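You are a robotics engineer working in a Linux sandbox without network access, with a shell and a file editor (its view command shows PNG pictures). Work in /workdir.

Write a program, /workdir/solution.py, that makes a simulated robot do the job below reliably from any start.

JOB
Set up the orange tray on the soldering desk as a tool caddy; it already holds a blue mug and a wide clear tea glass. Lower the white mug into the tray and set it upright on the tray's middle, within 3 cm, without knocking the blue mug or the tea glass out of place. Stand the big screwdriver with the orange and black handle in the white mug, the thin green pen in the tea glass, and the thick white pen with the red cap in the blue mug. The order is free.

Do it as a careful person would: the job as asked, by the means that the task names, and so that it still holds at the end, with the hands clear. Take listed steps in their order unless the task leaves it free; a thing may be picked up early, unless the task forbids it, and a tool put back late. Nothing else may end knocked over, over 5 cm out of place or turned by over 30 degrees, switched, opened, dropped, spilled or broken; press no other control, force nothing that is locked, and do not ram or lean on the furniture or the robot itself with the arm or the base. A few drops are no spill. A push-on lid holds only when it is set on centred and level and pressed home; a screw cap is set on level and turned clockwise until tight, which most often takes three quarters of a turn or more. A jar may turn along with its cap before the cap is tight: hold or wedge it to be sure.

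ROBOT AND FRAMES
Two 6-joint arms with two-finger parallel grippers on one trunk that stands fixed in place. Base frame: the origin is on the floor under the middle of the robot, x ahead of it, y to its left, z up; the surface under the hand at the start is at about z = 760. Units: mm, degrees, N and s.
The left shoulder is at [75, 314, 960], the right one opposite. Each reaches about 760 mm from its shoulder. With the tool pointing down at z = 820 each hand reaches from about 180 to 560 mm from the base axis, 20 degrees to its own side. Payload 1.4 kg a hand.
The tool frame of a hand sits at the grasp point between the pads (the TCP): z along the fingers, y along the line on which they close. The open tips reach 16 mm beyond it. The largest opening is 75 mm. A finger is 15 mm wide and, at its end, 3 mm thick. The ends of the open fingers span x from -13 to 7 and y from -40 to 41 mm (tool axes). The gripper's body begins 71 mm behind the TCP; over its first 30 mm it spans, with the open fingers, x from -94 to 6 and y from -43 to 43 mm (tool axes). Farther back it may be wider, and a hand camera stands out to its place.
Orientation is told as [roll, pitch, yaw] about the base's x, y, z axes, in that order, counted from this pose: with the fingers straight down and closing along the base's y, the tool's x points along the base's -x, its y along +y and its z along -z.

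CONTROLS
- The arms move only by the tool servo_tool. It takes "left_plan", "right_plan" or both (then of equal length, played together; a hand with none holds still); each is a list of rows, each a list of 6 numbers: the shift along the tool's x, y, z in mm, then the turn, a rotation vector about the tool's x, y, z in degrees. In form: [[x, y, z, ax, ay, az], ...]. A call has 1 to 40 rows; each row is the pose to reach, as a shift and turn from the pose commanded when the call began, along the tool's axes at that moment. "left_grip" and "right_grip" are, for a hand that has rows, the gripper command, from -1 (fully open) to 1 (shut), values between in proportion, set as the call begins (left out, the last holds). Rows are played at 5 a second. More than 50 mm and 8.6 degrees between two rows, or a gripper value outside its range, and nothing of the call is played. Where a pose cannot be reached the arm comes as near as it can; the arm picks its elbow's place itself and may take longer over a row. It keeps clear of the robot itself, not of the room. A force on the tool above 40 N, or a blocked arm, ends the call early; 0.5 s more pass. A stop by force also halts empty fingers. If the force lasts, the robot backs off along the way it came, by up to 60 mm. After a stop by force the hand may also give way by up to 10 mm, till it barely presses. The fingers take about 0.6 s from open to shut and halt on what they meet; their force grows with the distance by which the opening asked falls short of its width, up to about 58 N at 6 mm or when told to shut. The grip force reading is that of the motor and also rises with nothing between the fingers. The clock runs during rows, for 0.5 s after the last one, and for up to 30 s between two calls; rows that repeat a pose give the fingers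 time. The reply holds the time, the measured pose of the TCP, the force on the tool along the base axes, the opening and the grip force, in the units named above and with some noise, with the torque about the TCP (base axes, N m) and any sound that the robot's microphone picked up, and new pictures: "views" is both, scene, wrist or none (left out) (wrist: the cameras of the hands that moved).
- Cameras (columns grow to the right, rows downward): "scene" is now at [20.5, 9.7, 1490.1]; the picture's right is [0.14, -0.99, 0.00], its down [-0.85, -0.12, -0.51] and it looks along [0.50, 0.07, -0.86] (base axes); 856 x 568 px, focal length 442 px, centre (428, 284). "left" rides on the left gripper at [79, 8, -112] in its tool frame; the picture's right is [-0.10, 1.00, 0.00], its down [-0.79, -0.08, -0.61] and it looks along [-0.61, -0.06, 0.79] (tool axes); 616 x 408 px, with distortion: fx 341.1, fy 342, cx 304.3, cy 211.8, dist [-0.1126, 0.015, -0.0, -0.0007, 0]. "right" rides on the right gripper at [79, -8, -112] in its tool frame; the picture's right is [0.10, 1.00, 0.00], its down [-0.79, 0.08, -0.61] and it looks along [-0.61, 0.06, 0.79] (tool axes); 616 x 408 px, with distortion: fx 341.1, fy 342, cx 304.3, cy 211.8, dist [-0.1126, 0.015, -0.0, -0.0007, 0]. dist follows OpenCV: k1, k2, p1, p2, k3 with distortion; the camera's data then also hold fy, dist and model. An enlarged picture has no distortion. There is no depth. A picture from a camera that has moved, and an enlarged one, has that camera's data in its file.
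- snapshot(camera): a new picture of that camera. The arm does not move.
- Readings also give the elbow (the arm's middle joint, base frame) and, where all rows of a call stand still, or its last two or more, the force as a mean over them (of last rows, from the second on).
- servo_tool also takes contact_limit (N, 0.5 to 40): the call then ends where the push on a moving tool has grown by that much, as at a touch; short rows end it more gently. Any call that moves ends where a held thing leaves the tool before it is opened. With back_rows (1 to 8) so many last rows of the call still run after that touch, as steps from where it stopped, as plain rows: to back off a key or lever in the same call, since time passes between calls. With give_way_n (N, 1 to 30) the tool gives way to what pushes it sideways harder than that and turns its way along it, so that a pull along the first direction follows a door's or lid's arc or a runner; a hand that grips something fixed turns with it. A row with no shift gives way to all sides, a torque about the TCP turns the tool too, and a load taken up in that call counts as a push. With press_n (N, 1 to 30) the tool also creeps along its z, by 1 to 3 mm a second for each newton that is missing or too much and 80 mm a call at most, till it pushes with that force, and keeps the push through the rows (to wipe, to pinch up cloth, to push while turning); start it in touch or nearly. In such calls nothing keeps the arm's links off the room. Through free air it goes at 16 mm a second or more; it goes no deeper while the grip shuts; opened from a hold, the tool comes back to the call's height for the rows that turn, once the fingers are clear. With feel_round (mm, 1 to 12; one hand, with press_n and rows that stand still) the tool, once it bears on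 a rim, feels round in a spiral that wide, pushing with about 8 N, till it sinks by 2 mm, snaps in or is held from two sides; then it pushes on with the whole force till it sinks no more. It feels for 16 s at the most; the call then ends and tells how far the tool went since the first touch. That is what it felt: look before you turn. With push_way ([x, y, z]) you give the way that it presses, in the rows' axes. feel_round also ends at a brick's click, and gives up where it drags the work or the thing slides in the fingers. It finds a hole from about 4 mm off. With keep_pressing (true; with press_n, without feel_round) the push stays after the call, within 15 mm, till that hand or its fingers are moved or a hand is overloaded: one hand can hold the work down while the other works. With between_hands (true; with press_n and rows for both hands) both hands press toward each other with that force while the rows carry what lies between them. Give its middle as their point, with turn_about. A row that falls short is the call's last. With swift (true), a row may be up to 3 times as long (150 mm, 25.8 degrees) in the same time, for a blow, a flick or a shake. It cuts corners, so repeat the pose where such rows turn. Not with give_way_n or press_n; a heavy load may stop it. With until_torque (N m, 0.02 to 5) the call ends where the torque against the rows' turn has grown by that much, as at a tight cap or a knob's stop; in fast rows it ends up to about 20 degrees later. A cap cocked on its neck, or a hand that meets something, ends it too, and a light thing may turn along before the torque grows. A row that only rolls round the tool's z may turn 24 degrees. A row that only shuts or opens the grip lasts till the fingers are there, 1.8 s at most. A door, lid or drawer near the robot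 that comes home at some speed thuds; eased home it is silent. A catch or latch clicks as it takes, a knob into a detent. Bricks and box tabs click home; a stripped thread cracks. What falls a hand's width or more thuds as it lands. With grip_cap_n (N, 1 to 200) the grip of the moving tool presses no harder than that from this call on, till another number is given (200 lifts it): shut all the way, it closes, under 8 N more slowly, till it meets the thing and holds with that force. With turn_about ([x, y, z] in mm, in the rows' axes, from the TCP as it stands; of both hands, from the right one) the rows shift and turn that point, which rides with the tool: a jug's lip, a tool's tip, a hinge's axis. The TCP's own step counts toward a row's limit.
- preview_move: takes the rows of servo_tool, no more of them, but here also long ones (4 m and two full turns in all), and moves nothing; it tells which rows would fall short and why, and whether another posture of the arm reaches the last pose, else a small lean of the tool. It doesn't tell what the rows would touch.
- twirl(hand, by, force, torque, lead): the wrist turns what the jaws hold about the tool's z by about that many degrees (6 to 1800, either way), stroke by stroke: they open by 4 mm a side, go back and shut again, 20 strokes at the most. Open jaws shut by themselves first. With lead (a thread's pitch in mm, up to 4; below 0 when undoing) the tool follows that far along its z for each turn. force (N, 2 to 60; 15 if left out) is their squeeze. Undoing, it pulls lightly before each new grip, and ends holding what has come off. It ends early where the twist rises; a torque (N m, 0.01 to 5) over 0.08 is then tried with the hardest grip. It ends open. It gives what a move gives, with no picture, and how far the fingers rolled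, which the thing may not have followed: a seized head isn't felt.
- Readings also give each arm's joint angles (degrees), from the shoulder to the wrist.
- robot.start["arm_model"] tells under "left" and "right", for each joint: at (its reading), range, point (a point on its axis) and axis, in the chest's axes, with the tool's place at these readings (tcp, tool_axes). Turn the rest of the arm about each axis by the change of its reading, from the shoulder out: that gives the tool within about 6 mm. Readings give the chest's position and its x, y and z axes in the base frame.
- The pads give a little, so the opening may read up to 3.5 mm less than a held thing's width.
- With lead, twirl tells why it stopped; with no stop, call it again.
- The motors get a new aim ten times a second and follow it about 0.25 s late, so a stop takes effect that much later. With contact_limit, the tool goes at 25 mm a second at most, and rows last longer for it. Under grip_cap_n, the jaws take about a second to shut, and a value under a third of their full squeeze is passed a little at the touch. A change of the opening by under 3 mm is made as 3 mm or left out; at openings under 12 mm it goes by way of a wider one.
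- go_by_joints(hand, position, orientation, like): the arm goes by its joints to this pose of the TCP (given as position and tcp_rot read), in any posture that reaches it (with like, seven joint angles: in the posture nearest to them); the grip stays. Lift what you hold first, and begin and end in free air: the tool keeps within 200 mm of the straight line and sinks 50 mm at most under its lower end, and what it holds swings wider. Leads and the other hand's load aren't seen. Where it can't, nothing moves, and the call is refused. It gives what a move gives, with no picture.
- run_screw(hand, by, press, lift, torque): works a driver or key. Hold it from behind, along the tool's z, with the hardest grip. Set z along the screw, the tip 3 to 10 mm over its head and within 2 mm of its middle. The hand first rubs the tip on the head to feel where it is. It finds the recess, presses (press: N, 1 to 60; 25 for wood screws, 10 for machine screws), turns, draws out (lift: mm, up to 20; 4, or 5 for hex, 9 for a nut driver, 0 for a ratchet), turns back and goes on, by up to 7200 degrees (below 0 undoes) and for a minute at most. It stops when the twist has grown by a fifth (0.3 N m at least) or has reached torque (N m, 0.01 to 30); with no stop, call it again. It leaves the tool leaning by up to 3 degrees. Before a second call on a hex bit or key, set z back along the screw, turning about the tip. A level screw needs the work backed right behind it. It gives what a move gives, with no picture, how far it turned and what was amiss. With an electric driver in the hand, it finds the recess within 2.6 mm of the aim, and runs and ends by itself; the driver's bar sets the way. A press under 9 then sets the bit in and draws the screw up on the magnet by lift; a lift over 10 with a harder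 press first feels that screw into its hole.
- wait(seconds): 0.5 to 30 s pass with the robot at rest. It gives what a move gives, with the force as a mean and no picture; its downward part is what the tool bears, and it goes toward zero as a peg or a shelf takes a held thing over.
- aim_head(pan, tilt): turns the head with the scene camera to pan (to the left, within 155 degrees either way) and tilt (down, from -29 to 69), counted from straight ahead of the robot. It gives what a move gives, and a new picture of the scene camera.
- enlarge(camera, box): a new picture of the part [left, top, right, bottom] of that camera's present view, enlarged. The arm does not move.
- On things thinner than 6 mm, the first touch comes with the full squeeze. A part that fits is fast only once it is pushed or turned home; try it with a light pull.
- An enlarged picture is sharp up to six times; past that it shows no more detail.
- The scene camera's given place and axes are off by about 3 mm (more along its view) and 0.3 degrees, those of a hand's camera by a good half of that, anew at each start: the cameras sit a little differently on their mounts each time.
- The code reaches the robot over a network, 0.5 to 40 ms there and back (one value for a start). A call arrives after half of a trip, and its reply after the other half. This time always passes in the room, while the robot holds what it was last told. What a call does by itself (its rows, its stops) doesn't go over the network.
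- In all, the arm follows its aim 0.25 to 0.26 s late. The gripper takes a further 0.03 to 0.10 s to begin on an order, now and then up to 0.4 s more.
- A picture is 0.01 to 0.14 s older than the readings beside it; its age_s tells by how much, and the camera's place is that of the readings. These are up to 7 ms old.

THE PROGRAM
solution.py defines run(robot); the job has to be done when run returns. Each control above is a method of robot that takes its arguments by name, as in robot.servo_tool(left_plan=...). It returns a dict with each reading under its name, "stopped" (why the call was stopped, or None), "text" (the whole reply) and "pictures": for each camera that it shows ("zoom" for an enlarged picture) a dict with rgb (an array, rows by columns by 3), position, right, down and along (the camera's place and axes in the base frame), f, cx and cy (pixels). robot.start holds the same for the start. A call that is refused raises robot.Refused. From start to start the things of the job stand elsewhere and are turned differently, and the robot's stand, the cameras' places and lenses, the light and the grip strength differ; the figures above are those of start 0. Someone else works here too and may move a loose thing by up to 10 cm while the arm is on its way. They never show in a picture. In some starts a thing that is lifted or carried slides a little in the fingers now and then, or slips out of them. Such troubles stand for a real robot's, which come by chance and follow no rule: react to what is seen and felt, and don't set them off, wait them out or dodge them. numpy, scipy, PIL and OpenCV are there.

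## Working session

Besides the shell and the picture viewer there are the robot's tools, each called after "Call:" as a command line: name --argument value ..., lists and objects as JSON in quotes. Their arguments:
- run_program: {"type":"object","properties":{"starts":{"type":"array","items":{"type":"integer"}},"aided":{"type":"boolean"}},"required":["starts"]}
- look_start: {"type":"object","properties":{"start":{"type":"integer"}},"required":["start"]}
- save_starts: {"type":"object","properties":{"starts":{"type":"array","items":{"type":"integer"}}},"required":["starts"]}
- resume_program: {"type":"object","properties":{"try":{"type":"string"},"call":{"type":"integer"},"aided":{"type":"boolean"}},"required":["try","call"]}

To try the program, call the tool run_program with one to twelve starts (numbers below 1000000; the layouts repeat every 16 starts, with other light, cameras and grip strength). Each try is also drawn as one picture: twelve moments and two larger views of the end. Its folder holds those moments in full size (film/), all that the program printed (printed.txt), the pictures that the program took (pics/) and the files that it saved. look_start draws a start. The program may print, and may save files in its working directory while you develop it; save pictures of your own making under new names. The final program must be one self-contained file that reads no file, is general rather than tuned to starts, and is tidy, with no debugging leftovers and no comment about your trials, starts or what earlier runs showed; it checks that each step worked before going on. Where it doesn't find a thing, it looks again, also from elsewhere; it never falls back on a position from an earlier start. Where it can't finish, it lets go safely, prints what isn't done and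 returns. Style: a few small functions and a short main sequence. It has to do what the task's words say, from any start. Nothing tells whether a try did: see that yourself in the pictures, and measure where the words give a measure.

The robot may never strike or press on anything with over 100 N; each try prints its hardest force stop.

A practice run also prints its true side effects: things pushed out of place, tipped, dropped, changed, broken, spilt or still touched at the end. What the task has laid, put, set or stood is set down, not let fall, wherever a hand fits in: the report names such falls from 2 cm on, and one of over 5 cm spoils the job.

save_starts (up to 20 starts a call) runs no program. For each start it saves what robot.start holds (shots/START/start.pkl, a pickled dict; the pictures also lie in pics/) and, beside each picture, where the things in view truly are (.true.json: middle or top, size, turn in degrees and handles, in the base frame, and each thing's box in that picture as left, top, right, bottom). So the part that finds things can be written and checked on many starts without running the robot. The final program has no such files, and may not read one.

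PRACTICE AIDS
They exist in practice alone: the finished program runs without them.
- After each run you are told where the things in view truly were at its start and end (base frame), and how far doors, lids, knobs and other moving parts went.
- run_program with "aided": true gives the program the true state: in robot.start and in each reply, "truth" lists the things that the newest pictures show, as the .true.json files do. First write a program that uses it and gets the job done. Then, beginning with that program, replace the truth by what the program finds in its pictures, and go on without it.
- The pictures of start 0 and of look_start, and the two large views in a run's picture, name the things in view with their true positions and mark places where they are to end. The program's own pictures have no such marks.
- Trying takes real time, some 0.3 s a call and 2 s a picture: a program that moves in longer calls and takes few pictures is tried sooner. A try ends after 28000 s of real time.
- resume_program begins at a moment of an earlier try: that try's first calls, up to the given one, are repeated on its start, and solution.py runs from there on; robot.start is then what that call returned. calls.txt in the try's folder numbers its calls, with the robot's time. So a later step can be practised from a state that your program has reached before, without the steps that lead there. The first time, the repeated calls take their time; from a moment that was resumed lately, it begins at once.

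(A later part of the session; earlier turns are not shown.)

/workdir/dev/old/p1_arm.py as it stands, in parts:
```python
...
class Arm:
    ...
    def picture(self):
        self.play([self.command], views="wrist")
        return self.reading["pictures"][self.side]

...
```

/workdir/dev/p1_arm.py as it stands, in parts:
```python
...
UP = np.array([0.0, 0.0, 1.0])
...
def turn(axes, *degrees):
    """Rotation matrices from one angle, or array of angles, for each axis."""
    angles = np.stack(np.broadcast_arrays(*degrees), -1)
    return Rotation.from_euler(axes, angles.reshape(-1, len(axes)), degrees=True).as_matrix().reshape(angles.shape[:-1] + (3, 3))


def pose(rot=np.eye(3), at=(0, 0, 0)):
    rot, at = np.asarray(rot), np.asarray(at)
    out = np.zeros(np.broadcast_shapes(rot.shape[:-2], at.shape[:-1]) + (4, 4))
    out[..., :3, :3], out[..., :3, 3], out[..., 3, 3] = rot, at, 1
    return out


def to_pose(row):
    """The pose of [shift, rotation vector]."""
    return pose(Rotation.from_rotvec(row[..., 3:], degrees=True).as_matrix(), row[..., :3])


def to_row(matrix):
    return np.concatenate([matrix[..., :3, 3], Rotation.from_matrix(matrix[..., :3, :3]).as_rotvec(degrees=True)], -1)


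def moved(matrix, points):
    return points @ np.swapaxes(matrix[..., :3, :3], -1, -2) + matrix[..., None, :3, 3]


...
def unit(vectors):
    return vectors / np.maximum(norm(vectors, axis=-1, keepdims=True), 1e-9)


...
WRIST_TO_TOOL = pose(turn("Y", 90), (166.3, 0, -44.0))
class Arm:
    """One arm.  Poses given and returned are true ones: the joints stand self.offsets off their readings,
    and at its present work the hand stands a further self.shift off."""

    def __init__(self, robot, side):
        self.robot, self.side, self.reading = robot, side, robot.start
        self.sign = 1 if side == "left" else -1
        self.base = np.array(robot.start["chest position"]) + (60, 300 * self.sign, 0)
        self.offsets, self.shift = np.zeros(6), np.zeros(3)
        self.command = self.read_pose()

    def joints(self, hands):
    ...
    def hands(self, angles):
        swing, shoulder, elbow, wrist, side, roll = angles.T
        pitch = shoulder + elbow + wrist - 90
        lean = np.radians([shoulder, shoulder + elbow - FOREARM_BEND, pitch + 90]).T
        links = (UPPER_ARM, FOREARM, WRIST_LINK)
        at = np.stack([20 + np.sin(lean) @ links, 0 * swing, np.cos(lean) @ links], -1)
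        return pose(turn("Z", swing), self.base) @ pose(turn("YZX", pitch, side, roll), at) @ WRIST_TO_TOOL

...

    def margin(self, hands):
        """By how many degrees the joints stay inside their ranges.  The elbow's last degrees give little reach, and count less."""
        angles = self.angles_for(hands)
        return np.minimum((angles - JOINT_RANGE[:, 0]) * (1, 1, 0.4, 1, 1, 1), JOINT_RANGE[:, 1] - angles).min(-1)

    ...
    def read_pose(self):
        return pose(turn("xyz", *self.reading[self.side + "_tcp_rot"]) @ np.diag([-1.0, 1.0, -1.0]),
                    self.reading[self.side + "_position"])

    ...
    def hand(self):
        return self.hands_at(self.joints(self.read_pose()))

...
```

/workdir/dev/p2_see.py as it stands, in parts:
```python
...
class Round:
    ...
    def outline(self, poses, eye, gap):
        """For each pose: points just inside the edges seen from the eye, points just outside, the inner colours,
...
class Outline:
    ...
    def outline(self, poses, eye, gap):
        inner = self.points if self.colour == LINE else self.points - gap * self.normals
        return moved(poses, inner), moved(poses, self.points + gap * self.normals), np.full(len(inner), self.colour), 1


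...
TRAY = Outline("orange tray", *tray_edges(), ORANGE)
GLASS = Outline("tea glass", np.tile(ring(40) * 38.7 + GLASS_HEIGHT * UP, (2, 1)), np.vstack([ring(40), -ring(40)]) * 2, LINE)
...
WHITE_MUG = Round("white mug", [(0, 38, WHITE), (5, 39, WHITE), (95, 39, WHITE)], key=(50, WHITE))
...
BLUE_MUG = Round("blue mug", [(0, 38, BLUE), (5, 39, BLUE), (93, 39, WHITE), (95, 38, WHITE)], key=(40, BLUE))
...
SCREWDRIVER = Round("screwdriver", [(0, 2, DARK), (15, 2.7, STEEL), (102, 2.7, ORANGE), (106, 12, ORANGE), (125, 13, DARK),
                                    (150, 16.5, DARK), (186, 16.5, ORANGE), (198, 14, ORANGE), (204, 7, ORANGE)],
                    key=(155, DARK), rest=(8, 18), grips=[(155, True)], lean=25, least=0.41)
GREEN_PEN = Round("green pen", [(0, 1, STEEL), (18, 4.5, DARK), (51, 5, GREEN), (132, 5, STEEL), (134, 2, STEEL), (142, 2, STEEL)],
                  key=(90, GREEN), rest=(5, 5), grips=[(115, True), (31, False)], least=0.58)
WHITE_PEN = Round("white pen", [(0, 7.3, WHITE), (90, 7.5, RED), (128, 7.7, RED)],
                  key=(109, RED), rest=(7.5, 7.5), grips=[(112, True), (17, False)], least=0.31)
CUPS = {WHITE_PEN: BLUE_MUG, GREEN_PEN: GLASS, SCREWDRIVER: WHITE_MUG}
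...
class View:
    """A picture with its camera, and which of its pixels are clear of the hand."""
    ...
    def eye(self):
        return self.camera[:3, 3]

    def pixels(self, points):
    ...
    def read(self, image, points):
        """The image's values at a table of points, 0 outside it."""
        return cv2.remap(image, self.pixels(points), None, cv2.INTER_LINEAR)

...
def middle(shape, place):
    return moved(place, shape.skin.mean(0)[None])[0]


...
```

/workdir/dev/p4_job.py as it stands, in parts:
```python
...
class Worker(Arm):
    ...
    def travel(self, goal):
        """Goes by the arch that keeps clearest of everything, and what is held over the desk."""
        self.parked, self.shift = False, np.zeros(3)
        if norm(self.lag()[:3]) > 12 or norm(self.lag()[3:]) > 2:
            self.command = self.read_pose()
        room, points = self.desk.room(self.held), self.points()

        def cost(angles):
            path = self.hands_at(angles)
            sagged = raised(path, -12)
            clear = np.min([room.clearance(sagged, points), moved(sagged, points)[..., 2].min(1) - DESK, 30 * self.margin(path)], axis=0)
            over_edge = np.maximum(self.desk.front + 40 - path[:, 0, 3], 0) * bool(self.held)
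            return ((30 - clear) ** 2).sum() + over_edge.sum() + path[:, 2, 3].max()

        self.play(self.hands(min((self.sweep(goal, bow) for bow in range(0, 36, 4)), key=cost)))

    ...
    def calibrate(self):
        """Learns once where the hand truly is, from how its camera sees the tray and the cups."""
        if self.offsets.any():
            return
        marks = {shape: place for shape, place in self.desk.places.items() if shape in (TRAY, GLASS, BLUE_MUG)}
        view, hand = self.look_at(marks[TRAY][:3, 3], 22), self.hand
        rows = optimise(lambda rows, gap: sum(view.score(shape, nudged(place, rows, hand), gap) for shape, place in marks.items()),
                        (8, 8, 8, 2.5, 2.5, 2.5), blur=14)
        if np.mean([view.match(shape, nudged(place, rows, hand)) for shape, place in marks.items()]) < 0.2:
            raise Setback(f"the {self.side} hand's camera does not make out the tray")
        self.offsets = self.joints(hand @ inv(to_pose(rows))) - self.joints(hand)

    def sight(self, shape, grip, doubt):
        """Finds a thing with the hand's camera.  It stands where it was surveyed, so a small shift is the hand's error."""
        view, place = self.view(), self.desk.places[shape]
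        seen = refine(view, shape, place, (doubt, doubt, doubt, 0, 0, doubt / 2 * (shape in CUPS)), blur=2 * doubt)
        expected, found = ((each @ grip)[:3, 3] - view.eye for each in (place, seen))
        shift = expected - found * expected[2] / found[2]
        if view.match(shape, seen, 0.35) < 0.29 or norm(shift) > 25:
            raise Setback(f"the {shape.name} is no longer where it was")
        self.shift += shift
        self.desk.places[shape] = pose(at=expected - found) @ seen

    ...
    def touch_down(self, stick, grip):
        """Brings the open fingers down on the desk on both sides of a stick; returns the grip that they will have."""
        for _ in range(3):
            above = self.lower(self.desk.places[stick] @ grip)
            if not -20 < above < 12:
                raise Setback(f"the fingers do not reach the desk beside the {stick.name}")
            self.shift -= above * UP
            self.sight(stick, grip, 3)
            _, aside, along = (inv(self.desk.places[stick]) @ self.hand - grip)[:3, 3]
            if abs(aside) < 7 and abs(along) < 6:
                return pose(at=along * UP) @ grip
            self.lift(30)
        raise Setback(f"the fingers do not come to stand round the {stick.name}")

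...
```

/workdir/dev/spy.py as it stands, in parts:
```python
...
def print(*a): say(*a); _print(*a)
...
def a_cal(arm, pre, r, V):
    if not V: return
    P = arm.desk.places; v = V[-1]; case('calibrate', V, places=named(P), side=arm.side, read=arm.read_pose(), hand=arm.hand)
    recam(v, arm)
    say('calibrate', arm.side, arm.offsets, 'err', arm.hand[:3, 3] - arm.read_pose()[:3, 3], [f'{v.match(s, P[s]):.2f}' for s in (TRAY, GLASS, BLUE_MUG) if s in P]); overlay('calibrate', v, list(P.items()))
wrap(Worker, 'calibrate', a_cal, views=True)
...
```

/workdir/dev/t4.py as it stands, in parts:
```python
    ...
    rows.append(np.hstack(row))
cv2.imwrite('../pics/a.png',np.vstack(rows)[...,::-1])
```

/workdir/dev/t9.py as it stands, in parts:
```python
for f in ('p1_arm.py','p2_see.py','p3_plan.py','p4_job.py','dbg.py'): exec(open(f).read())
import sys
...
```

```bash
cd /workdir; head -32 runs/022_start27/trace.txt | cut -c1-260
```

```text
[8 t13] survey  front 445 tra [601,54,775] 0 m0.44|gla [610,-45,809] 0 m0.86|bmug [605,153,810] 0 m0.77|wmug [488,363,810] 0 m0.51|wpen [478,-289,768] 97 m0.76|gpen [568,-177,765] 72 m0.76|scr [652,-201,772] 112 m0.58
[10 t27] calibrate left [  1.    6.7 -13.1   8.    0.4   0.7] err [6.8 7.9 2.5] ['0.37', '0.59', '0.49']
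[10 t27] TAKE white mug left joints [  6.  22. 125.  -6.  -7.   8.] grip [ -4. -36.  57.] [ 64.  -6. -77.]
[13 t34] sight white mug FAILED shift [0. 0. 0.] turn 0.0 m0.02 dz 16.5
[13 t34] Setback: the white mug is no longer where it was
[19 t41] survey  front 445 tra [601,53,775] 0 m0.44|gla [610,-45,809] 0 m0.86|bmug [605,153,810] 0 m0.77|wmug [488,363,810] 0 m0.51|wpen [478,-289,768] 97 m0.77|gpen [568,-177,765] 72 m0.76|scr [652,-201,772] 112 m0.58
[19 t41] TAKE white mug left joints [  6.  22. 125.  -6.  -7.   8.] grip [ -4. -36.  57.] [ 64.  -6. -77.]
[22 t53] sight white mug FAILED shift [0. 0. 0.] turn 0.0 m0.01 dz 16.5
[22 t53] Setback: the white mug is no longer where it was
[28 t61] survey  front 445 tra [601,53,775] 0 m0.44|gla [610,-45,809] 0 m0.86|bmug [605,153,810] 0 m0.77|wmug [488,363,810] 0 m0.52|wpen [478,-289,768] 97 m0.76|gpen [568,-177,765] 72 m0.76|scr [652,-201,772] 112 m0.58
[28 t61] TAKE white mug left joints [ 13.  23. 121.   6. -28.  40.] grip [-22. -29.  57.] [ 53. -37. -77.]
[31 t75] sight white mug FAILED shift [0. 0. 0.] turn 0.0 m0.05 dz 0.2
[31 t75] Setback: the white mug is no longer where it was
[37 t84] survey  front 445 tra [601,53,775] 0 m0.44|gla [610,-45,809] 0 m0.86|bmug [605,153,810] 0 m0.78|wmug [488,363,810] 0 m0.51|wpen [478,-289,768] 97 m0.76|gpen [568,-177,765] 72 m0.76|scr [652,-201,772] 112 m0.58
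[39 t98] calibrate right [ -0.5  12.1 -21.3  12.   -1.2   0.8] err [ 7.7 -3.4 -9. ] ['0.13', '0.16', '0.47']
[39 t98] TAKE white pen right joints [ 22.  47.  91.  43. -18. -74.] grip [ 11.  -1. 116.] [-95.   7. -31.]
[42 t106] sight white pen  shift [-5.9  6.9  0. ] turn -4.6 m0.17 dz 3.1
[45 t109] sight white pen  shift [-6.3 -7.9  0. ] turn 0.4 m0.22 dz 2.2
[48 t117] lower -> -10 off [0.9 0.2] rot [0.9 0.4 0.4] z 820 [784, 774, 774] F [1.3, 4.9, 6.8]
[49 t118] sight white pen  shift [ -4.1 -14.7   9.7] turn -0.1 m0.18 dz -0.4
[53 t127] lower -> -37 off [-5.1 -1.7] rot [ 2.4 -0.1  1.1] z 798 [782, 756, 743] F [2.2, 1.1, 4.4]
[53 t127] Setback: the fingers do not reach the desk beside the white pen
[59 t142] survey  front 445 tra [601,53,775] 0 m0.44|gla [610,-45,809] 0 m0.86|bmug [605,153,810] 0 m0.78|wmug [488,363,810] 0 m0.51|wpen [478,-289,768] 96 m0.75|gpen [568,-177,765] 72 m0.76|scr [652,-200,772] 111 m0.57
[59 t142] TAKE white pen right joints [ 22.  47.  91.  43. -18. -74.] grip [ 11.  -1. 116.] [-95.   7. -31.]
[62 t159] sight white pen  shift [-4.3  7.4  0. ] turn -4.3 m0.20 dz -3.9
[64 t162] sight white pen  shift [-4.7 -7.5  0. ] turn 0.2 m0.20 dz 1.1
[67 t170] lower -> -9 off [ 0.7 -0. ] rot [ 0.5  0.2 -0.4] z 819 [785, 774, 774] F [1.4, 4.4, 6.1]
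[68 t170] sight white pen  shift [ -4.3 -13.6   9.2] turn -0.2 m0.21 dz -0.7
[72 t179] lower -> -37 off [-4.7 -2.2] rot [ 1.8 -0.3  0.2] z 798 [782, 756, 743] F [2.6, 2.4, 4.6]
[72 t179] Setback: the fingers do not reach the desk beside the white pen
[78 t195] survey  front 445 tra [601,53,775] 0 m0.44|gla [610,-45,809] 0 m0.86|bmug [605,153,810] 0 m0.78|wmug [488,363,810] 0 m0.52|wpen [478,-289,768] 97 m0.78|gpen [568,-177,765] 72 m0.76|scr [652,-201,772] 112 m0.57
[78 t195] TAKE white pen right joints [ 13.  41.  96.  42. -24.  97.] grip [ 11.  -1. 117.] [-91.   6. -41.]
```

View /workdir/runs/022_start27/sheet0.jpg

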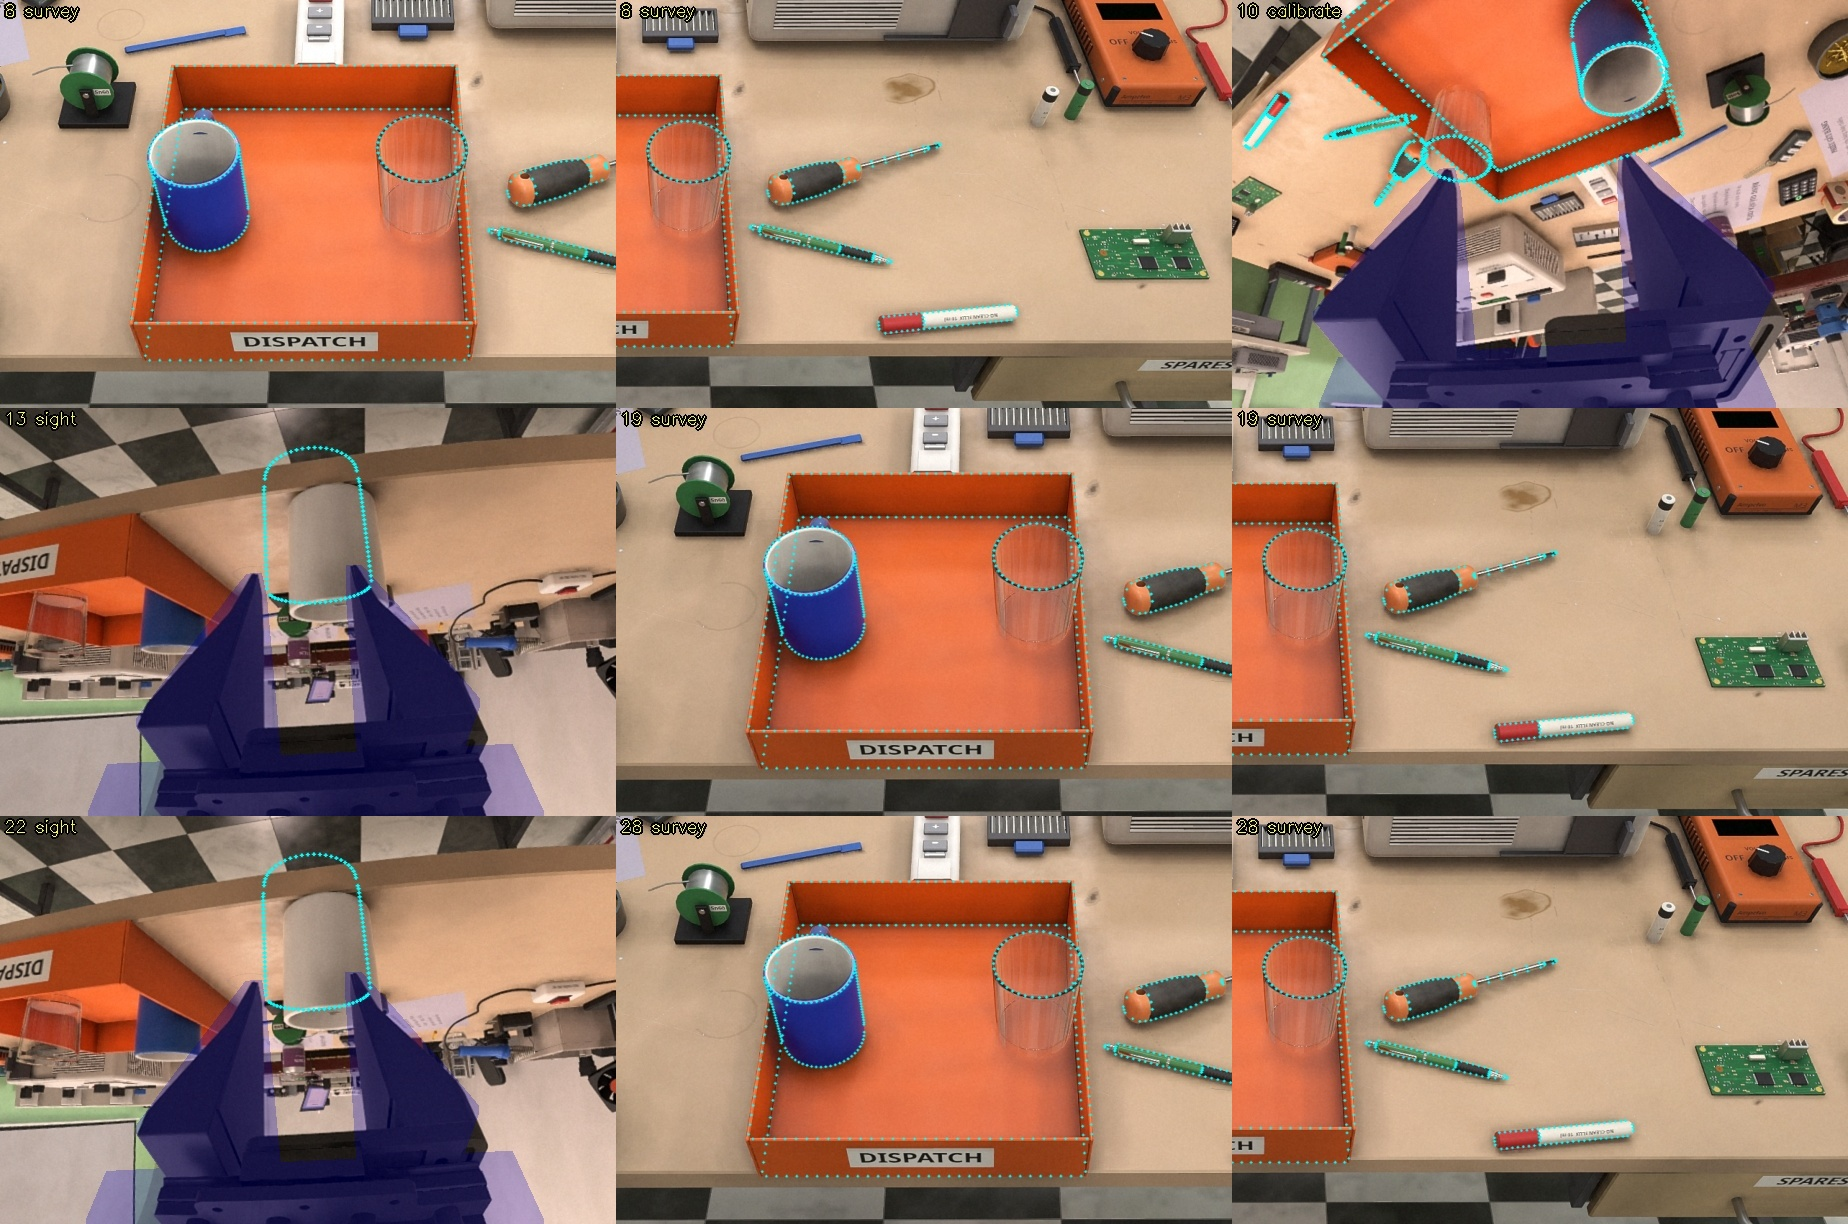

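```bash
cd /workdir/dev; grep -h calibrate ../runs/01[6-9]_start*/trace.txt ../runs/02*_start*/trace.txt | sed -E 's/^\[[^]]*\] calibrate //' | cut -c1-110 | awk 'NR%2==1' | head -40
cat > t23.py <<'E'
import pickle, glob, numpy as np, sys
exec(open('p1_arm.py').read()); exec(open('p2_see.py').read())
np.set_printoptions(precision=1, suppress=True, linewidth=200)
S={s.name:s for s in (WHITE_MUG,SCREWDRIVER,GREEN_PEN,WHITE_PEN)}
D=[]
for f in sorted(glob.glob('../runs/01[7-9]_start*/log.pkl')+glob.glob('../runs/02*_start*/log.pkl')):
    if 'start27' in f: continue
    L,C=pickle.load(open(f,'rb'))
    D.append((f.split('/')[2], [{k:v for k,v in c.items() if k not in ('views','clutter')} for c in C], L[0][2].get('chest position')))
pickle.dump(D,open('calib.pkl','wb')); print(len(D))
E
python t23.py
```

```text
left [-1.   0.4 -0.1  0.5  1.1  0.4] err [-2.2 -1.3 -2.2] ['0.34', '0.28', '0.52']
left [ 0.7  2.  -3.5  4.3  1.   1.4] err [-0.9  9.9  1.4] ['0.36', '0.61', '0.52']
left [-0.1  0.1  0.2 -0.6  0.1  5.3] err [ 3.5  2.2 -1. ] ['0.38', '0.46', '0.56']
left [-0.3 -0.7  0.9 -0.7 -0.4 -0.4] err [-2.7 -2.6  0.5] ['0.39', '0.60', '0.56']
left [ 0.7  2.1 -3.6  4.3  1.   1.3] err [-0.7  9.6  1.1] ['0.37', '0.62', '0.51']
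left [ 1.9  0.2 -0.2  0.8 -3.4 -1.1] err [-0.7  3.4 -0.4] ['0.53', '0.54', '0.47']
left [ 2.6  1.7 -1.   1.1 -3.4 -1. ] err [ 3.7  5.2 -5.4] ['0.47', '0.49', '0.45']
left [ 1.  -1.3  1.5 -1.4 -2.2  0.4] err [-1.  -0.3 -0.2] ['0.35', '0.41', '0.53']
left [-0.2 -2.3  3.7 -0.6  0.2 -1.4] err [-10.3   4.6  -2.3] ['0.51', '0.40', '0.55']
left [ 0.3 -0.3 -0.   1.9  0.9  0.2] err [-5.5  7.9  0.7] ['0.37', '0.53', '0.55']
left [ 1.9  4.  -3.9  3.6 -2.4  1.4] err [ 4.7  4.2 -5.9] ['0.33', '0.38', '0.56']
left [-0.9 -0.7 -0.4 -1.2  0.9 -3.2] err [ 2.  -7.7  7.8] ['0.38', '0.57', '0.66']
left [ 1.8  3.7 -3.3  3.1 -2.4  1.5] err [ 4.4  4.  -7.1] ['0.34', '0.37', '0.56']
left [ 3.9  3.2 -3.1  1.9 -1.5  1.5] err [15.9 14.4 -3.3] ['0.36', '0.38', '0.50']
left [ 1.1  0.2 -0.4  0.3  0.2 -1.5] err [3.9 5.6 0.4] ['0.50', '0.46', '0.55']
left [ 0.8 -1.1  1.5  0.4  0.2  3.9] err [-1.4 11.7 -1.2] ['0.48', '0.36', '0.56']
left [-0.5  0.4 -0.5  1.1  1.4  0.8] err [-1.5  2.3  0. ] ['0.37', '0.41', '0.53']
left [ 1.1 -0.1  0.9  0.4 -0.3 -2.6] err [-1.   6.6 -4. ] ['0.51', '0.60', '0.55']
left [-0.  -0.1 -0.6  0.7  0.   4.8] err [0.6 3.8 3.7] ['0.42', '0.42', '0.52']
left [ 0.1 -1.9  1.9  0.1 -0.9  0.1] err [-8.6  3.2  1.6] ['0.46', '0.39', '0.53']
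left [ 0.6  3.8 -5.4  3.9  1.   1.1] err [ 7.4  5.8 -1.2] ['0.39', '0.62', '0.51']
left [ 4.1  4.  -6.6  4.2 -4.4  0.6] err [15.2 10.7  3.8] ['0.39', '0.54', '0.59']
left [ 2.4  0.6 -1.7  2.9 -1.9 -0.2] err [-1.6 10.3  3.1] ['0.27', '0.61', '0.54']
left [ 0.9  0.4 -0.4  1.2 -0.2 -3.2] err [-1.2  5.1 -1.8] ['0.46', '0.46', '0.54']
left [ 2.9  0.3  0.1  1.4 -3.9 -1. ] err [-2.2  8.2 -3.1] ['0.43', '0.43', '0.51']
left [ 1.2 -0.6 -0.  -0.5 -2.3  0.9] err [1.5 0.  3.5] ['0.37', '0.54', '0.53']
left [ 1.1 -2.   2.1 -2.7 -0.5 -1.4] err [4.  2.9 4.2] ['0.36', '0.45', '0.49']
left [ 1.   0.6 -1.   1.2 -0.3  0.2] err [ 2.3  6.6 -0.2] ['0.47', '0.59', '0.56']
left [  1.    6.7 -13.1   8.    0.4   0.7] err [6.8 7.9 2.5] ['0.37', '0.59', '0.49']
left [ 1.9  4.3 -5.7  5.  -2.6  1.2] err [ 4.8  3.6 -0.5] ['0.33', '0.51', '0.57']
25
```

```bash
cd /workdir/dev; cat > t24.py <<'E'
import pickle, glob, numpy as np, sys, itertools
exec(open('p1_arm.py').read()); exec(open('p2_see.py').read())
np.set_printoptions(precision=1, suppress=True, linewidth=200)
S={s.name:s for s in (WHITE_MUG,SCREWDRIVER,GREEN_PEN,WHITE_PEN)}
D=pickle.load(open('calib.pkl','rb'))
class R: pass
r=R(); r.start=pickle.load(open('../shots/0/start.pkl','rb'))
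def ridge(arm, read, true, sj, ss, sr=0.3, st=0):
    q=arm.joints(read)
    def res(p): return to_row(inv(true) @ pose(at=p[6:9]) @ arm.hands(q+p[:6]) @ to_pose(np.r_[0,0,0,p[9:]]))
    sig=np.r_[sj, ss, [st]*3]
    p=np.zeros(12)
    J=np.array([(res(e*0.1)-res(p))/0.1 for e in np.eye(12)]).T*sig
    p=-sig*np.linalg.lstsq(J,res(p),rcond=None)[0]
    return p
def ev(method):
    E={'sight':[], 'hold':[], 'rot':[]}
    for name,C,chest in D:
        r.start['chest position']=chest or r.start['chest position']
        cal={}
        for c in C:
            if c['kind']=='calibrate':
                arm=Arm(r,c['side']); cal[c['side']]=(arm,method(arm,c['read'],c['hand']))
            if c['kind'] in('sight','hold') and c['side'] in cal:
                arm,p=cal[c['side']]; pred=pose(at=p[6:9])@arm.hands(arm.joints(c['read'])+p[:6])@to_pose(np.r_[0,0,0,p[9:]])
                if c['kind']=='hold': E['hold'].append((c['hand']-pred)[:3,3])
                elif c['after'] is not None and norm((c['hand']-c['hand0'])[:3,3])>0 and c['args'][1]==7:
                    m=middle(S[c['shape']],c['after']); eye=np.array([79,0,-112.])
                    a=moved(inv(c['hand']),m[None])[0]-eye; b=moved(inv(pred),middle(S[c['shape']],c['before'])[None])[0]-eye
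                    E['sight'].append(norm(b-unit(a)*(b@unit(a))))
                    if c['shape']!='white mug':
                        E['rot'].append(to_row(c['hand']@inv(pred)@c['before']@inv(c['after']))[5])
    s,h,t=np.array(E['sight']),np.array(E['hold']),np.abs(E['rot'])
    return f"sight n{len(s)} rms {np.sqrt((s**2).mean()):.1f} max {s.max():.0f} | hold rms {np.sqrt((h**2).mean(0))} max {norm(h,axis=1).max():.0f} | rot {np.sqrt((t**2).mean()):.2f}"
print('exact', ev(lambda arm,read,true: np.r_[arm.joints(true)-arm.joints(read),np.zeros(6)]))
for sj in ([1]*6,[1,1,1,2,2,2],[.5,.5,.5,2,2,2],[1,.5,.5,1,1,1],[1.5,.7,.7,1,2,3]):
    for ss in (2,5,10,30):
        print(sj,ss,ev(lambda a,b,c: ridge(a,b,c,sj,[ss]*3)))
for st in (.5,1,2): print('tool',st,ev(lambda a,b,c: ridge(a,b,c,[1]*6,[10]*3,st=st)))
E
OPENBLAS_NUM_THREADS=1 python t24.py
```

```text
exact sight n131 rms 7.4 max 20 | hold rms [4.7 5.3 2.7] max 22 | rot 0.46
[1, 1, 1, 1, 1, 1] 2 sight n131 rms 6.0 max 15 | hold rms [3.7 4.5 2.5] max 19 | rot 0.45
[1, 1, 1, 1, 1, 1] 5 sight n131 rms 6.1 max 12 | hold rms [3.9 4.3 2.5] max 15 | rot 0.45
[1, 1, 1, 1, 1, 1] 10 sight n131 rms 6.6 max 15 | hold rms [4.5 4.6 2.6] max 17 | rot 0.46
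[1, 1, 1, 1, 1, 1] 30 sight n131 rms 7.2 max 18 | hold rms [5.  4.8 2.6] max 19 | rot 0.47
[1, 1, 1, 2, 2, 2] 2 sight n131 rms 5.9 max 15 | hold rms [3.7 4.5 2.5] max 19 | rot 0.45
[1, 1, 1, 2, 2, 2] 5 sight n131 rms 5.5 max 11 | hold rms [3.4 4.  2.6] max 16 | rot 0.45
[1, 1, 1, 2, 2, 2] 10 sight n131 rms 5.4 max 11 | hold rms [3.3 3.9 2.7] max 15 | rot 0.45
[1, 1, 1, 2, 2, 2] 30 sight n131 rms 5.6 max 12 | hold rms [3.5 4.1 2.7] max 15 | rot 0.45
[0.5, 0.5, 0.5, 2, 2, 2] 2 sight n131 rms 5.6 max 12 | hold rms [3.4 4.  2.6] max 16 | rot 0.45
[0.5, 0.5, 0.5, 2, 2, 2] 5 sight n131 rms 5.2 max 10 | hold rms [3.1 3.7 2.7] max 16 | rot 0.45
[0.5, 0.5, 0.5, 2, 2, 2] 10 sight n131 rms 5.2 max 10 | hold rms [3.2 3.8 2.8] max 15 | rot 0.45
[0.5, 0.5, 0.5, 2, 2, 2] 30 sight n131 rms 5.2 max 11 | hold rms [3.2 3.8 2.9] max 15 | rot 0.45
[1, 0.5, 0.5, 1, 1, 1] 2 sight n131 rms 5.9 max 13 | hold rms [3.7 4.2 2.6] max 17 | rot 0.45
[1, 0.5, 0.5, 1, 1, 1] 5 sight n131 rms 5.8 max 11 | hold rms [3.7 4.2 2.7] max 16 | rot 0.45
[1, 0.5, 0.5, 1, 1, 1] 10 sight n131 rms 6.2 max 13 | hold rms [4.3 4.4 2.7] max 16 | rot 0.46
[1, 0.5, 0.5, 1, 1, 1] 30 sight n131 rms 6.6 max 14 | hold rms [4.8 4.5 2.8] max 18 | rot 0.47
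[1.5, 0.7, 0.7, 1, 2, 3] 2 sight n131 rms 6.1 max 15 | hold rms [3.8 4.4 2.5] max 19 | rot 0.45
[1.5, 0.7, 0.7, 1, 2, 3] 5 sight n131 rms 6.0 max 12 | hold rms [3.7 4.2 2.6] max 16 | rot 0.45
[1.5, 0.7, 0.7, 1, 2, 3] 10 sight n131 rms 5.9 max 12 | hold rms [3.5 4.2 2.7] max 15 | rot 0.45
[1.5, 0.7, 0.7, 1, 2, 3] 30 sight n131 rms 6.0 max 14 | hold rms [3.7 4.3 2.7] max 15 | rot 0.45
tool 0.5 sight n131 rms 6.4 max 15 | hold rms [4.4 4.5 2.7] max 16 | rot 0.45
tool 1 sight n131 rms 6.4 max 14 | hold rms [4.1 4.5 3. ] max 16 | rot 0.45
tool 2 sight n131 rms 6.8 max 13 | hold rms [3.9 4.8 3.6] max 17 | rot 0.48
```

```bash
cd /workdir/dev; python - <<'E'
s=open('t24.py').read()
s=s[:s.index("for sj in (")]+'''
def wrist_only(arm,read,true):
    q=arm.joints(read); off=np.zeros(6)
    swing=turn("Z",-q[0]); 
    e=lambda h: Rotation.from_matrix(swing@(h@inv(WRIST_TO_TOOL))[:3,:3]).as_euler("YZX",degrees=True)
    off[3:]=e(true)-e(read)
    return np.r_[off,(true-arm.hands(q+off))[:3,3],0,0,0]
print('wrist only',ev(wrist_only))
def summed(arm,read,true):
    q=arm.joints(read); d=arm.joints(true)-q
    off=np.r_[d[0],0,0,d[1:4].sum(),d[4:]]
    return np.r_[off,(true-arm.hands(q+off))[:3,3],0,0,0]
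print('summed',ev(summed))
for sj in ([.01,.01,.01,2,2,2],[.3,.3,.3,2,2,2],[.3,.5,.5,2,2,2],[.5,.3,.3,2,2,2],[.5,.5,.5,2,2,2]):
  for ss in ([7,7,7],[7,7,3],[4,4,4]):
    print(sj,ss,ev(lambda a,b,c: ridge(a,b,c,sj,ss)))
'''
open('t24b.py','w').write(s)
E
OPENBLAS_NUM_THREADS=1 python t24b.py
```

```text
exact sight n131 rms 7.4 max 20 | hold rms [4.7 5.3 2.7] max 22 | rot 0.46
wrist only sight n131 rms 5.1 max 10 | hold rms [3.3 3.7 2.9] max 15 | rot 0.45
summed sight n131 rms 5.8 max 15 | hold rms [3.6 4.1 2.9] max 17 | rot 0.46
[0.01, 0.01, 0.01, 2, 2, 2] [7, 7, 7] sight n131 rms 5.2 max 11 | hold rms [3.3 3.7 3. ] max 15 | rot 0.45
[0.01, 0.01, 0.01, 2, 2, 2] [7, 7, 3] sight n131 rms 5.2 max 11 | hold rms [3.3 3.7 3. ] max 15 | rot 0.45
[0.01, 0.01, 0.01, 2, 2, 2] [4, 4, 4] sight n131 rms 5.2 max 11 | hold rms [3.3 3.7 3. ] max 15 | rot 0.45
[0.3, 0.3, 0.3, 2, 2, 2] [7, 7, 7] sight n131 rms 5.1 max 10 | hold rms [3.2 3.7 2.9] max 15 | rot 0.45
[0.3, 0.3, 0.3, 2, 2, 2] [7, 7, 3] sight n131 rms 5.1 max 10 | hold rms [3.2 3.7 2.9] max 15 | rot 0.45
[0.3, 0.3, 0.3, 2, 2, 2] [4, 4, 4] sight n131 rms 5.1 max 10 | hold rms [3.1 3.7 2.8] max 15 | rot 0.45
[0.3, 0.5, 0.5, 2, 2, 2] [7, 7, 7] sight n131 rms 5.2 max 10 | hold rms [3.2 3.7 2.8] max 15 | rot 0.45
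[0.3, 0.5, 0.5, 2, 2, 2] [7, 7, 3] sight n131 rms 5.1 max 10 | hold rms [3.2 3.6 2.8] max 15 | rot 0.45
[0.3, 0.5, 0.5, 2, 2, 2] [4, 4, 4] sight n131 rms 5.1 max 10 | hold rms [3.2 3.7 2.7] max 15 | rot 0.45
[0.5, 0.3, 0.3, 2, 2, 2] [7, 7, 7] sight n131 rms 5.1 max 10 | hold rms [3.1 3.7 2.9] max 15 | rot 0.45
[0.5, 0.3, 0.3, 2, 2, 2] [7, 7, 3] sight n131 rms 5.1 max 10 | hold rms [3.1 3.7 2.9] max 15 | rot 0.45
[0.5, 0.3, 0.3, 2, 2, 2] [4, 4, 4] sight n131 rms 5.2 max 10 | hold rms [3.1 3.8 2.8] max 16 | rot 0.45
[0.5, 0.5, 0.5, 2, 2, 2] [7, 7, 7] sight n131 rms 5.1 max 10 | hold rms [3.1 3.7 2.8] max 15 | rot 0.45
[0.5, 0.5, 0.5, 2, 2, 2] [7, 7, 3] sight n131 rms 5.1 max 10 | hold rms [3.2 3.7 2.8] max 15 | rot 0.45
[0.5, 0.5, 0.5, 2, 2, 2] [4, 4, 4] sight n131 rms 5.2 max 10 | hold rms [3.1 3.8 2.7] max 16 | rot 0.45
```

```bash
cd /workdir/dev; cat > t25.py <<'E'
import pickle, glob, numpy as np, sys, time
src=''.join(open(f).read() for f in ('p1_arm.py','p2_see.py')); exec(src)
np.set_printoptions(precision=1, suppress=True, linewidth=200)
ALL={s.name:s for s in (TRAY,GLASS,BLUE_MUG,WHITE_MUG,*CUPS)}
def unpack(d):
    p=dict(d['picture']); p['rgb']=cv2.imdecode(p['rgb'],1); v=View(p); v.camera=d['camera']
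    v.clear=np.unpackbits(d['clear'])[:v.clear.size].reshape(v.clear.shape).astype(np.float32); return v
def draw(v,items,tag):
    im=v.picture['rgb'].copy()
    for s,p in items:
        for u,w in v.pixels(s.outline(p[None],v.eye,0.01)[0][0]):
            if abs(u)<5000 and abs(w)<5000: cv2.circle(im,(int(u*16),int(w*16)),22,(0,255,255),-1,cv2.LINE_AA,4)
    cv2.putText(im,tag,(4,400),0,.6,(255,255,0),2); return cv2.resize(im,(616,408))[...,::-1]
def cases(f,kind): return [c for c in pickle.load(open(f,'rb'))[1] if c['kind']==kind]
def cam(v,c,hand): return hand@inv(c['read'])@pose(np.array([v.picture[k] for k in ('right','down','along')]).T,v.picture['position'])
if __name__=='__main__':
    ims=[]
    for run in sys.argv[1:]:
        for c in cases(f'../runs/{run}/log.pkl','calibrate'):
            v=unpack(c['views'][0]); v.camera=cam(v,c,c['hand'])
            ims.append(draw(v,[(ALL[k],p) for k,p in c['places'].items()],run+c['side']))
    cv2.imwrite('../pics/a.png',np.vstack([np.hstack(ims[i:i+2]) for i in range(0,len(ims),2)]))
E
OPENBLAS_NUM_THREADS=1 python t25.py 022_start27 018_start11; grep -h calibrate ../runs/01[7-9]_start*/trace.txt ../runs/02*_start*/trace.txt | grep right | sed -E "s/.*\] (\['.*)/\1/" | tr -d "' " | tr '\n' ' '
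```

```text
[0.35,0.63,0.61] [0.41,0.70,0.59] [0.41,0.80,0.49] [0.43,0.81,0.41] [0.44,0.73,0.57] [0.40,0.57,0.58] [0.40,0.84,0.40] [0.36,0.71,0.58] [0.40,0.82,0.41] [0.45,0.82,0.61] [0.34,0.73,0.56] [0.47,0.73,0.59] [0.41,0.81,0.58] [0.47,0.75,0.53] [0.43,0.63,0.55] [0.37,0.66,0.52] [0.41,0.72,0.62] [0.48,0.77,0.58] [0.42,0.73,0.57] [0.42,0.68,0.51] [0.42,0.83,0.63] [0.44,0.76,0.57] [0.47,0.85,0.56] [0.44,0.62,0.54] [0.13,0.16,0.47] [0.41,0.84,0.59] 
```

View /workdir/pics/a.png

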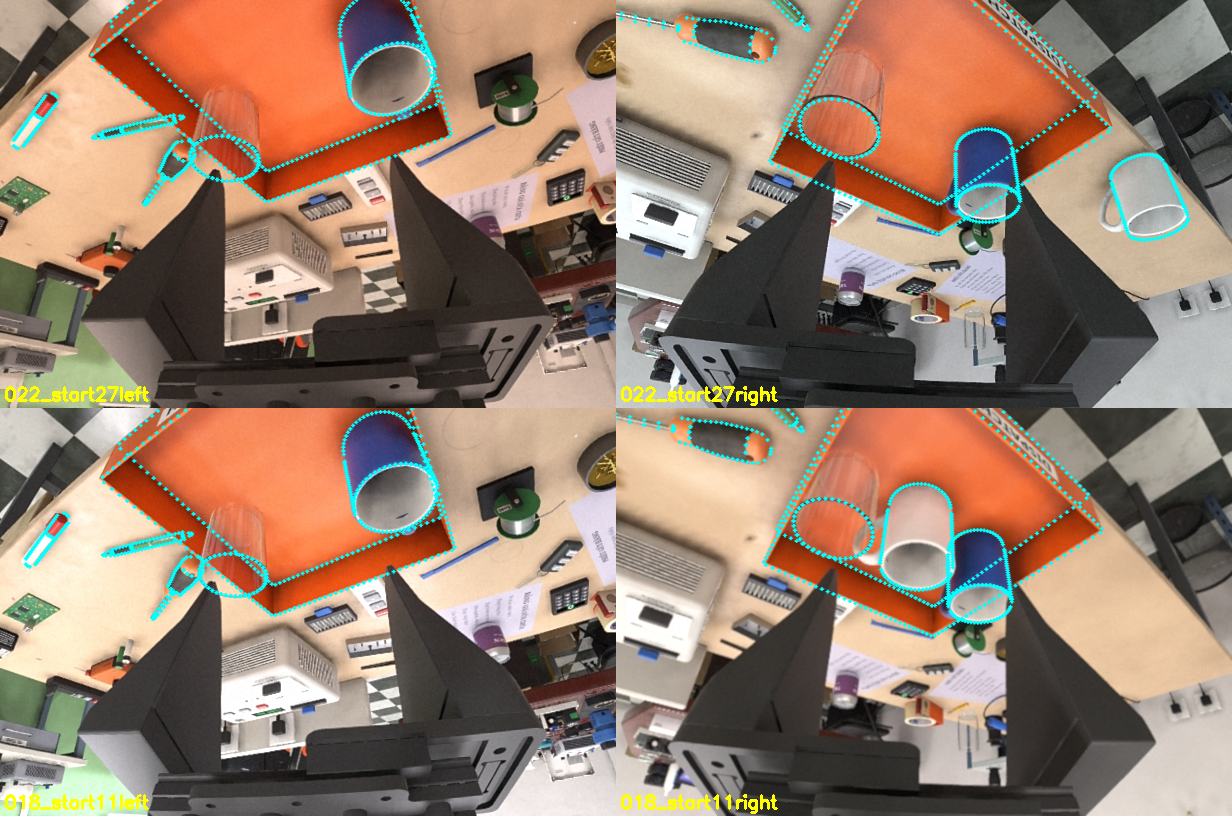

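```bash
cd /workdir/dev; python - <<'E'
s=open('p1_arm.py').read()
s=s.replace('''    """One arm.  Poses given and returned are true ones: the joints stand self.offsets off their readings,
    and at its present work the hand stands a further self.shift off."""''','''    """One arm.  Poses given and returned are true ones: the joints stand self.offsets off their readings,
    and the hand a further self.shift, which is self.bias in general and is found more closely at each piece of work."""''')
s=s.replace("self.offsets, self.shift = np.zeros(6), np.zeros(3)","self.offsets, self.bias, self.shift = np.zeros(6), np.zeros(3), np.zeros(3)")
s=s.replace('''    def margin(self, hands):''','''    def learn(self, hand):
        """Takes the hand to stand truly at this pose: the wrist's joints account for its turn, and the bias for the rest."""
        angles = self.joints(self.read_pose())
        wrist = Rotation.from_matrix(turn("Z", -angles[0]) @ (hand @ inv(WRIST_TO_TOOL))[:3, :3])
        self.offsets[3:] = wrist.as_euler("YZX", degrees=True) - (angles[1:4].sum() - 90, *angles[4:])
        self.bias = self.shift = (hand - self.hands(angles + self.offsets))[:3, 3]

    def margin(self, hands):''')
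open('p1_arm.py','w').write(s)
s=open('p4_job.py').read()
s=s.replace("self.parked, self.shift = False, np.zeros(3)","self.parked, self.shift = False, self.bias")
s=s.replace("self.offsets = self.joints(hand @ inv(to_pose(rows))) - self.joints(hand)","self.learn(hand @ inv(to_pose(rows)))")
s=s.replace("self.shift += shift","self.shift = self.shift + shift").replace("self.shift -= above * UP","self.shift = self.shift - above * UP")
open('p4_job.py','w').write(s)
s=open('spy.py').read()
s=s.replace("arm.offsets, 'err'","arm.offsets[3:], arm.bias, 'err'")
open('spy.py','w').write(s)
E
grep -n 'shift [-+]=' p*.py; head -14 ../runs/022_start24/trace.txt | cut -c1-220
python - <<'E'
import pickle,numpy as np
L,C=pickle.load(open('/workdir/runs/022_start24/log.pkl','rb'))
for k,a,r in L[13:21]: print(k,{x:(len(y) if 'plan' in x else y) for x,y in a.items()}, r['left_position'], r['left_wrist_force'], r.get('heard'))
E
```

```text
[8 t13] survey  front 305 tra [448,100,775] 0 m0.47|gla [456,1,809] 0 m0.96|bmug [451,199,810] 0 m0.71|wmug [477,471,810] 0 m0.58|wpen [353,-198,768] -109 m0.82|gpen [422,-219,765] 81 m0.76|scr [528,-216,772] -120 m0.72
[10 t26] calibrate left [ 1.2 -0.6 -0.  -0.5 -2.3  0.9] err [1.5 0.  3.5] ['0.37', '0.54', '0.53']
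[10 t26] TAKE white mug left joints [ 25.  50.  68.  54. -13.  60.] grip [15. 33. 60.] [ 21. -15. -97.]
[13 t33] sight white mug  shift [ 3.5 -4.5  0. ] turn 0.0 m0.49 dz 1.2
[15 t36] sight white mug  shift [ 2.7 -3.2  0. ] turn 0.0 m0.40 dz 1.1
[17 t41] STOPPED stopped in row 6 (left hand): the force on the tool changed by as much as was asked; the commanded pose now lies on the row's line, as far along as the tool got
[17 t41] settle FAILED 1 [-0.5 -0.4 -0.1]
[17 t41] Setback: stopped in row 6 (left hand): the force on the tool changed by as much as was asked; the commanded pose now lies on the row's line, as far along as the tool got
[23 t51] survey  front 305 tra [448,100,775] 0 m0.47|gla [456,1,809] 0 m0.96|bmug [451,199,810] 0 m0.71|wmug [477,471,810] 0 m0.58|wpen [353,-198,768] -109 m0.82|gpen [422,-219,765] 81 m0.76|scr [528,-216,772] -120 m0.72
[23 t51] TAKE white mug left joints [ 25.  50.  68.  54. -13.  60.] grip [15. 33. 60.] [ 21. -15. -97.]
[26 t64] sight white mug  shift [ 2.7 -2.5  0. ] turn 0.0 m0.46 dz 1.0
[28 t67] sight white mug  shift [ 3.3 -3.7  0. ] turn 0.0 m0.42 dz 0.0
[31 t74] shut -> 10.5
[34 t79] hold white mug 5 in hand [-3.2  0.3 -0.3  1.3  0.2 -1. ] shift [ 3.  -0.8  2.3] 0.56/0.6 0.50/0.8 w 10.5 err 
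servo_tool {'left_plan': 7} [483.0, 505.7, 898.8] [-8.8, -5.0, -2.3] None
servo_tool {'left_plan': 1, 'views': 'wrist'} [483.0, 505.7, 898.9] [-7.0, -2.8, -0.8] None
servo_tool {'left_plan': 2} [489.2, 503.4, 883.0] [-7.2, -2.4, -0.1] None
servo_tool {'left_plan': 6, 'contact_limit': 9} [484.7, 502.0, 817.6] [-3.5, -1.5, -0.7] None
servo_tool {'left_plan': 19} [493.8, 505.3, 964.3] [-5.1, -2.5, -1.2] None
servo_tool {'left_plan': 22} [202.6, 556.7, 958.7] [2.8, 3.2, 1.9] None
aim_head {'pan': 0, 'tilt': 55} [202.6, 556.7, 958.7] [2.4, 2.8, 0.9] NoneTraceback (most recent call last):
  File "<stdin>", line 3, in <module>
KeyError: 'left_position'
```

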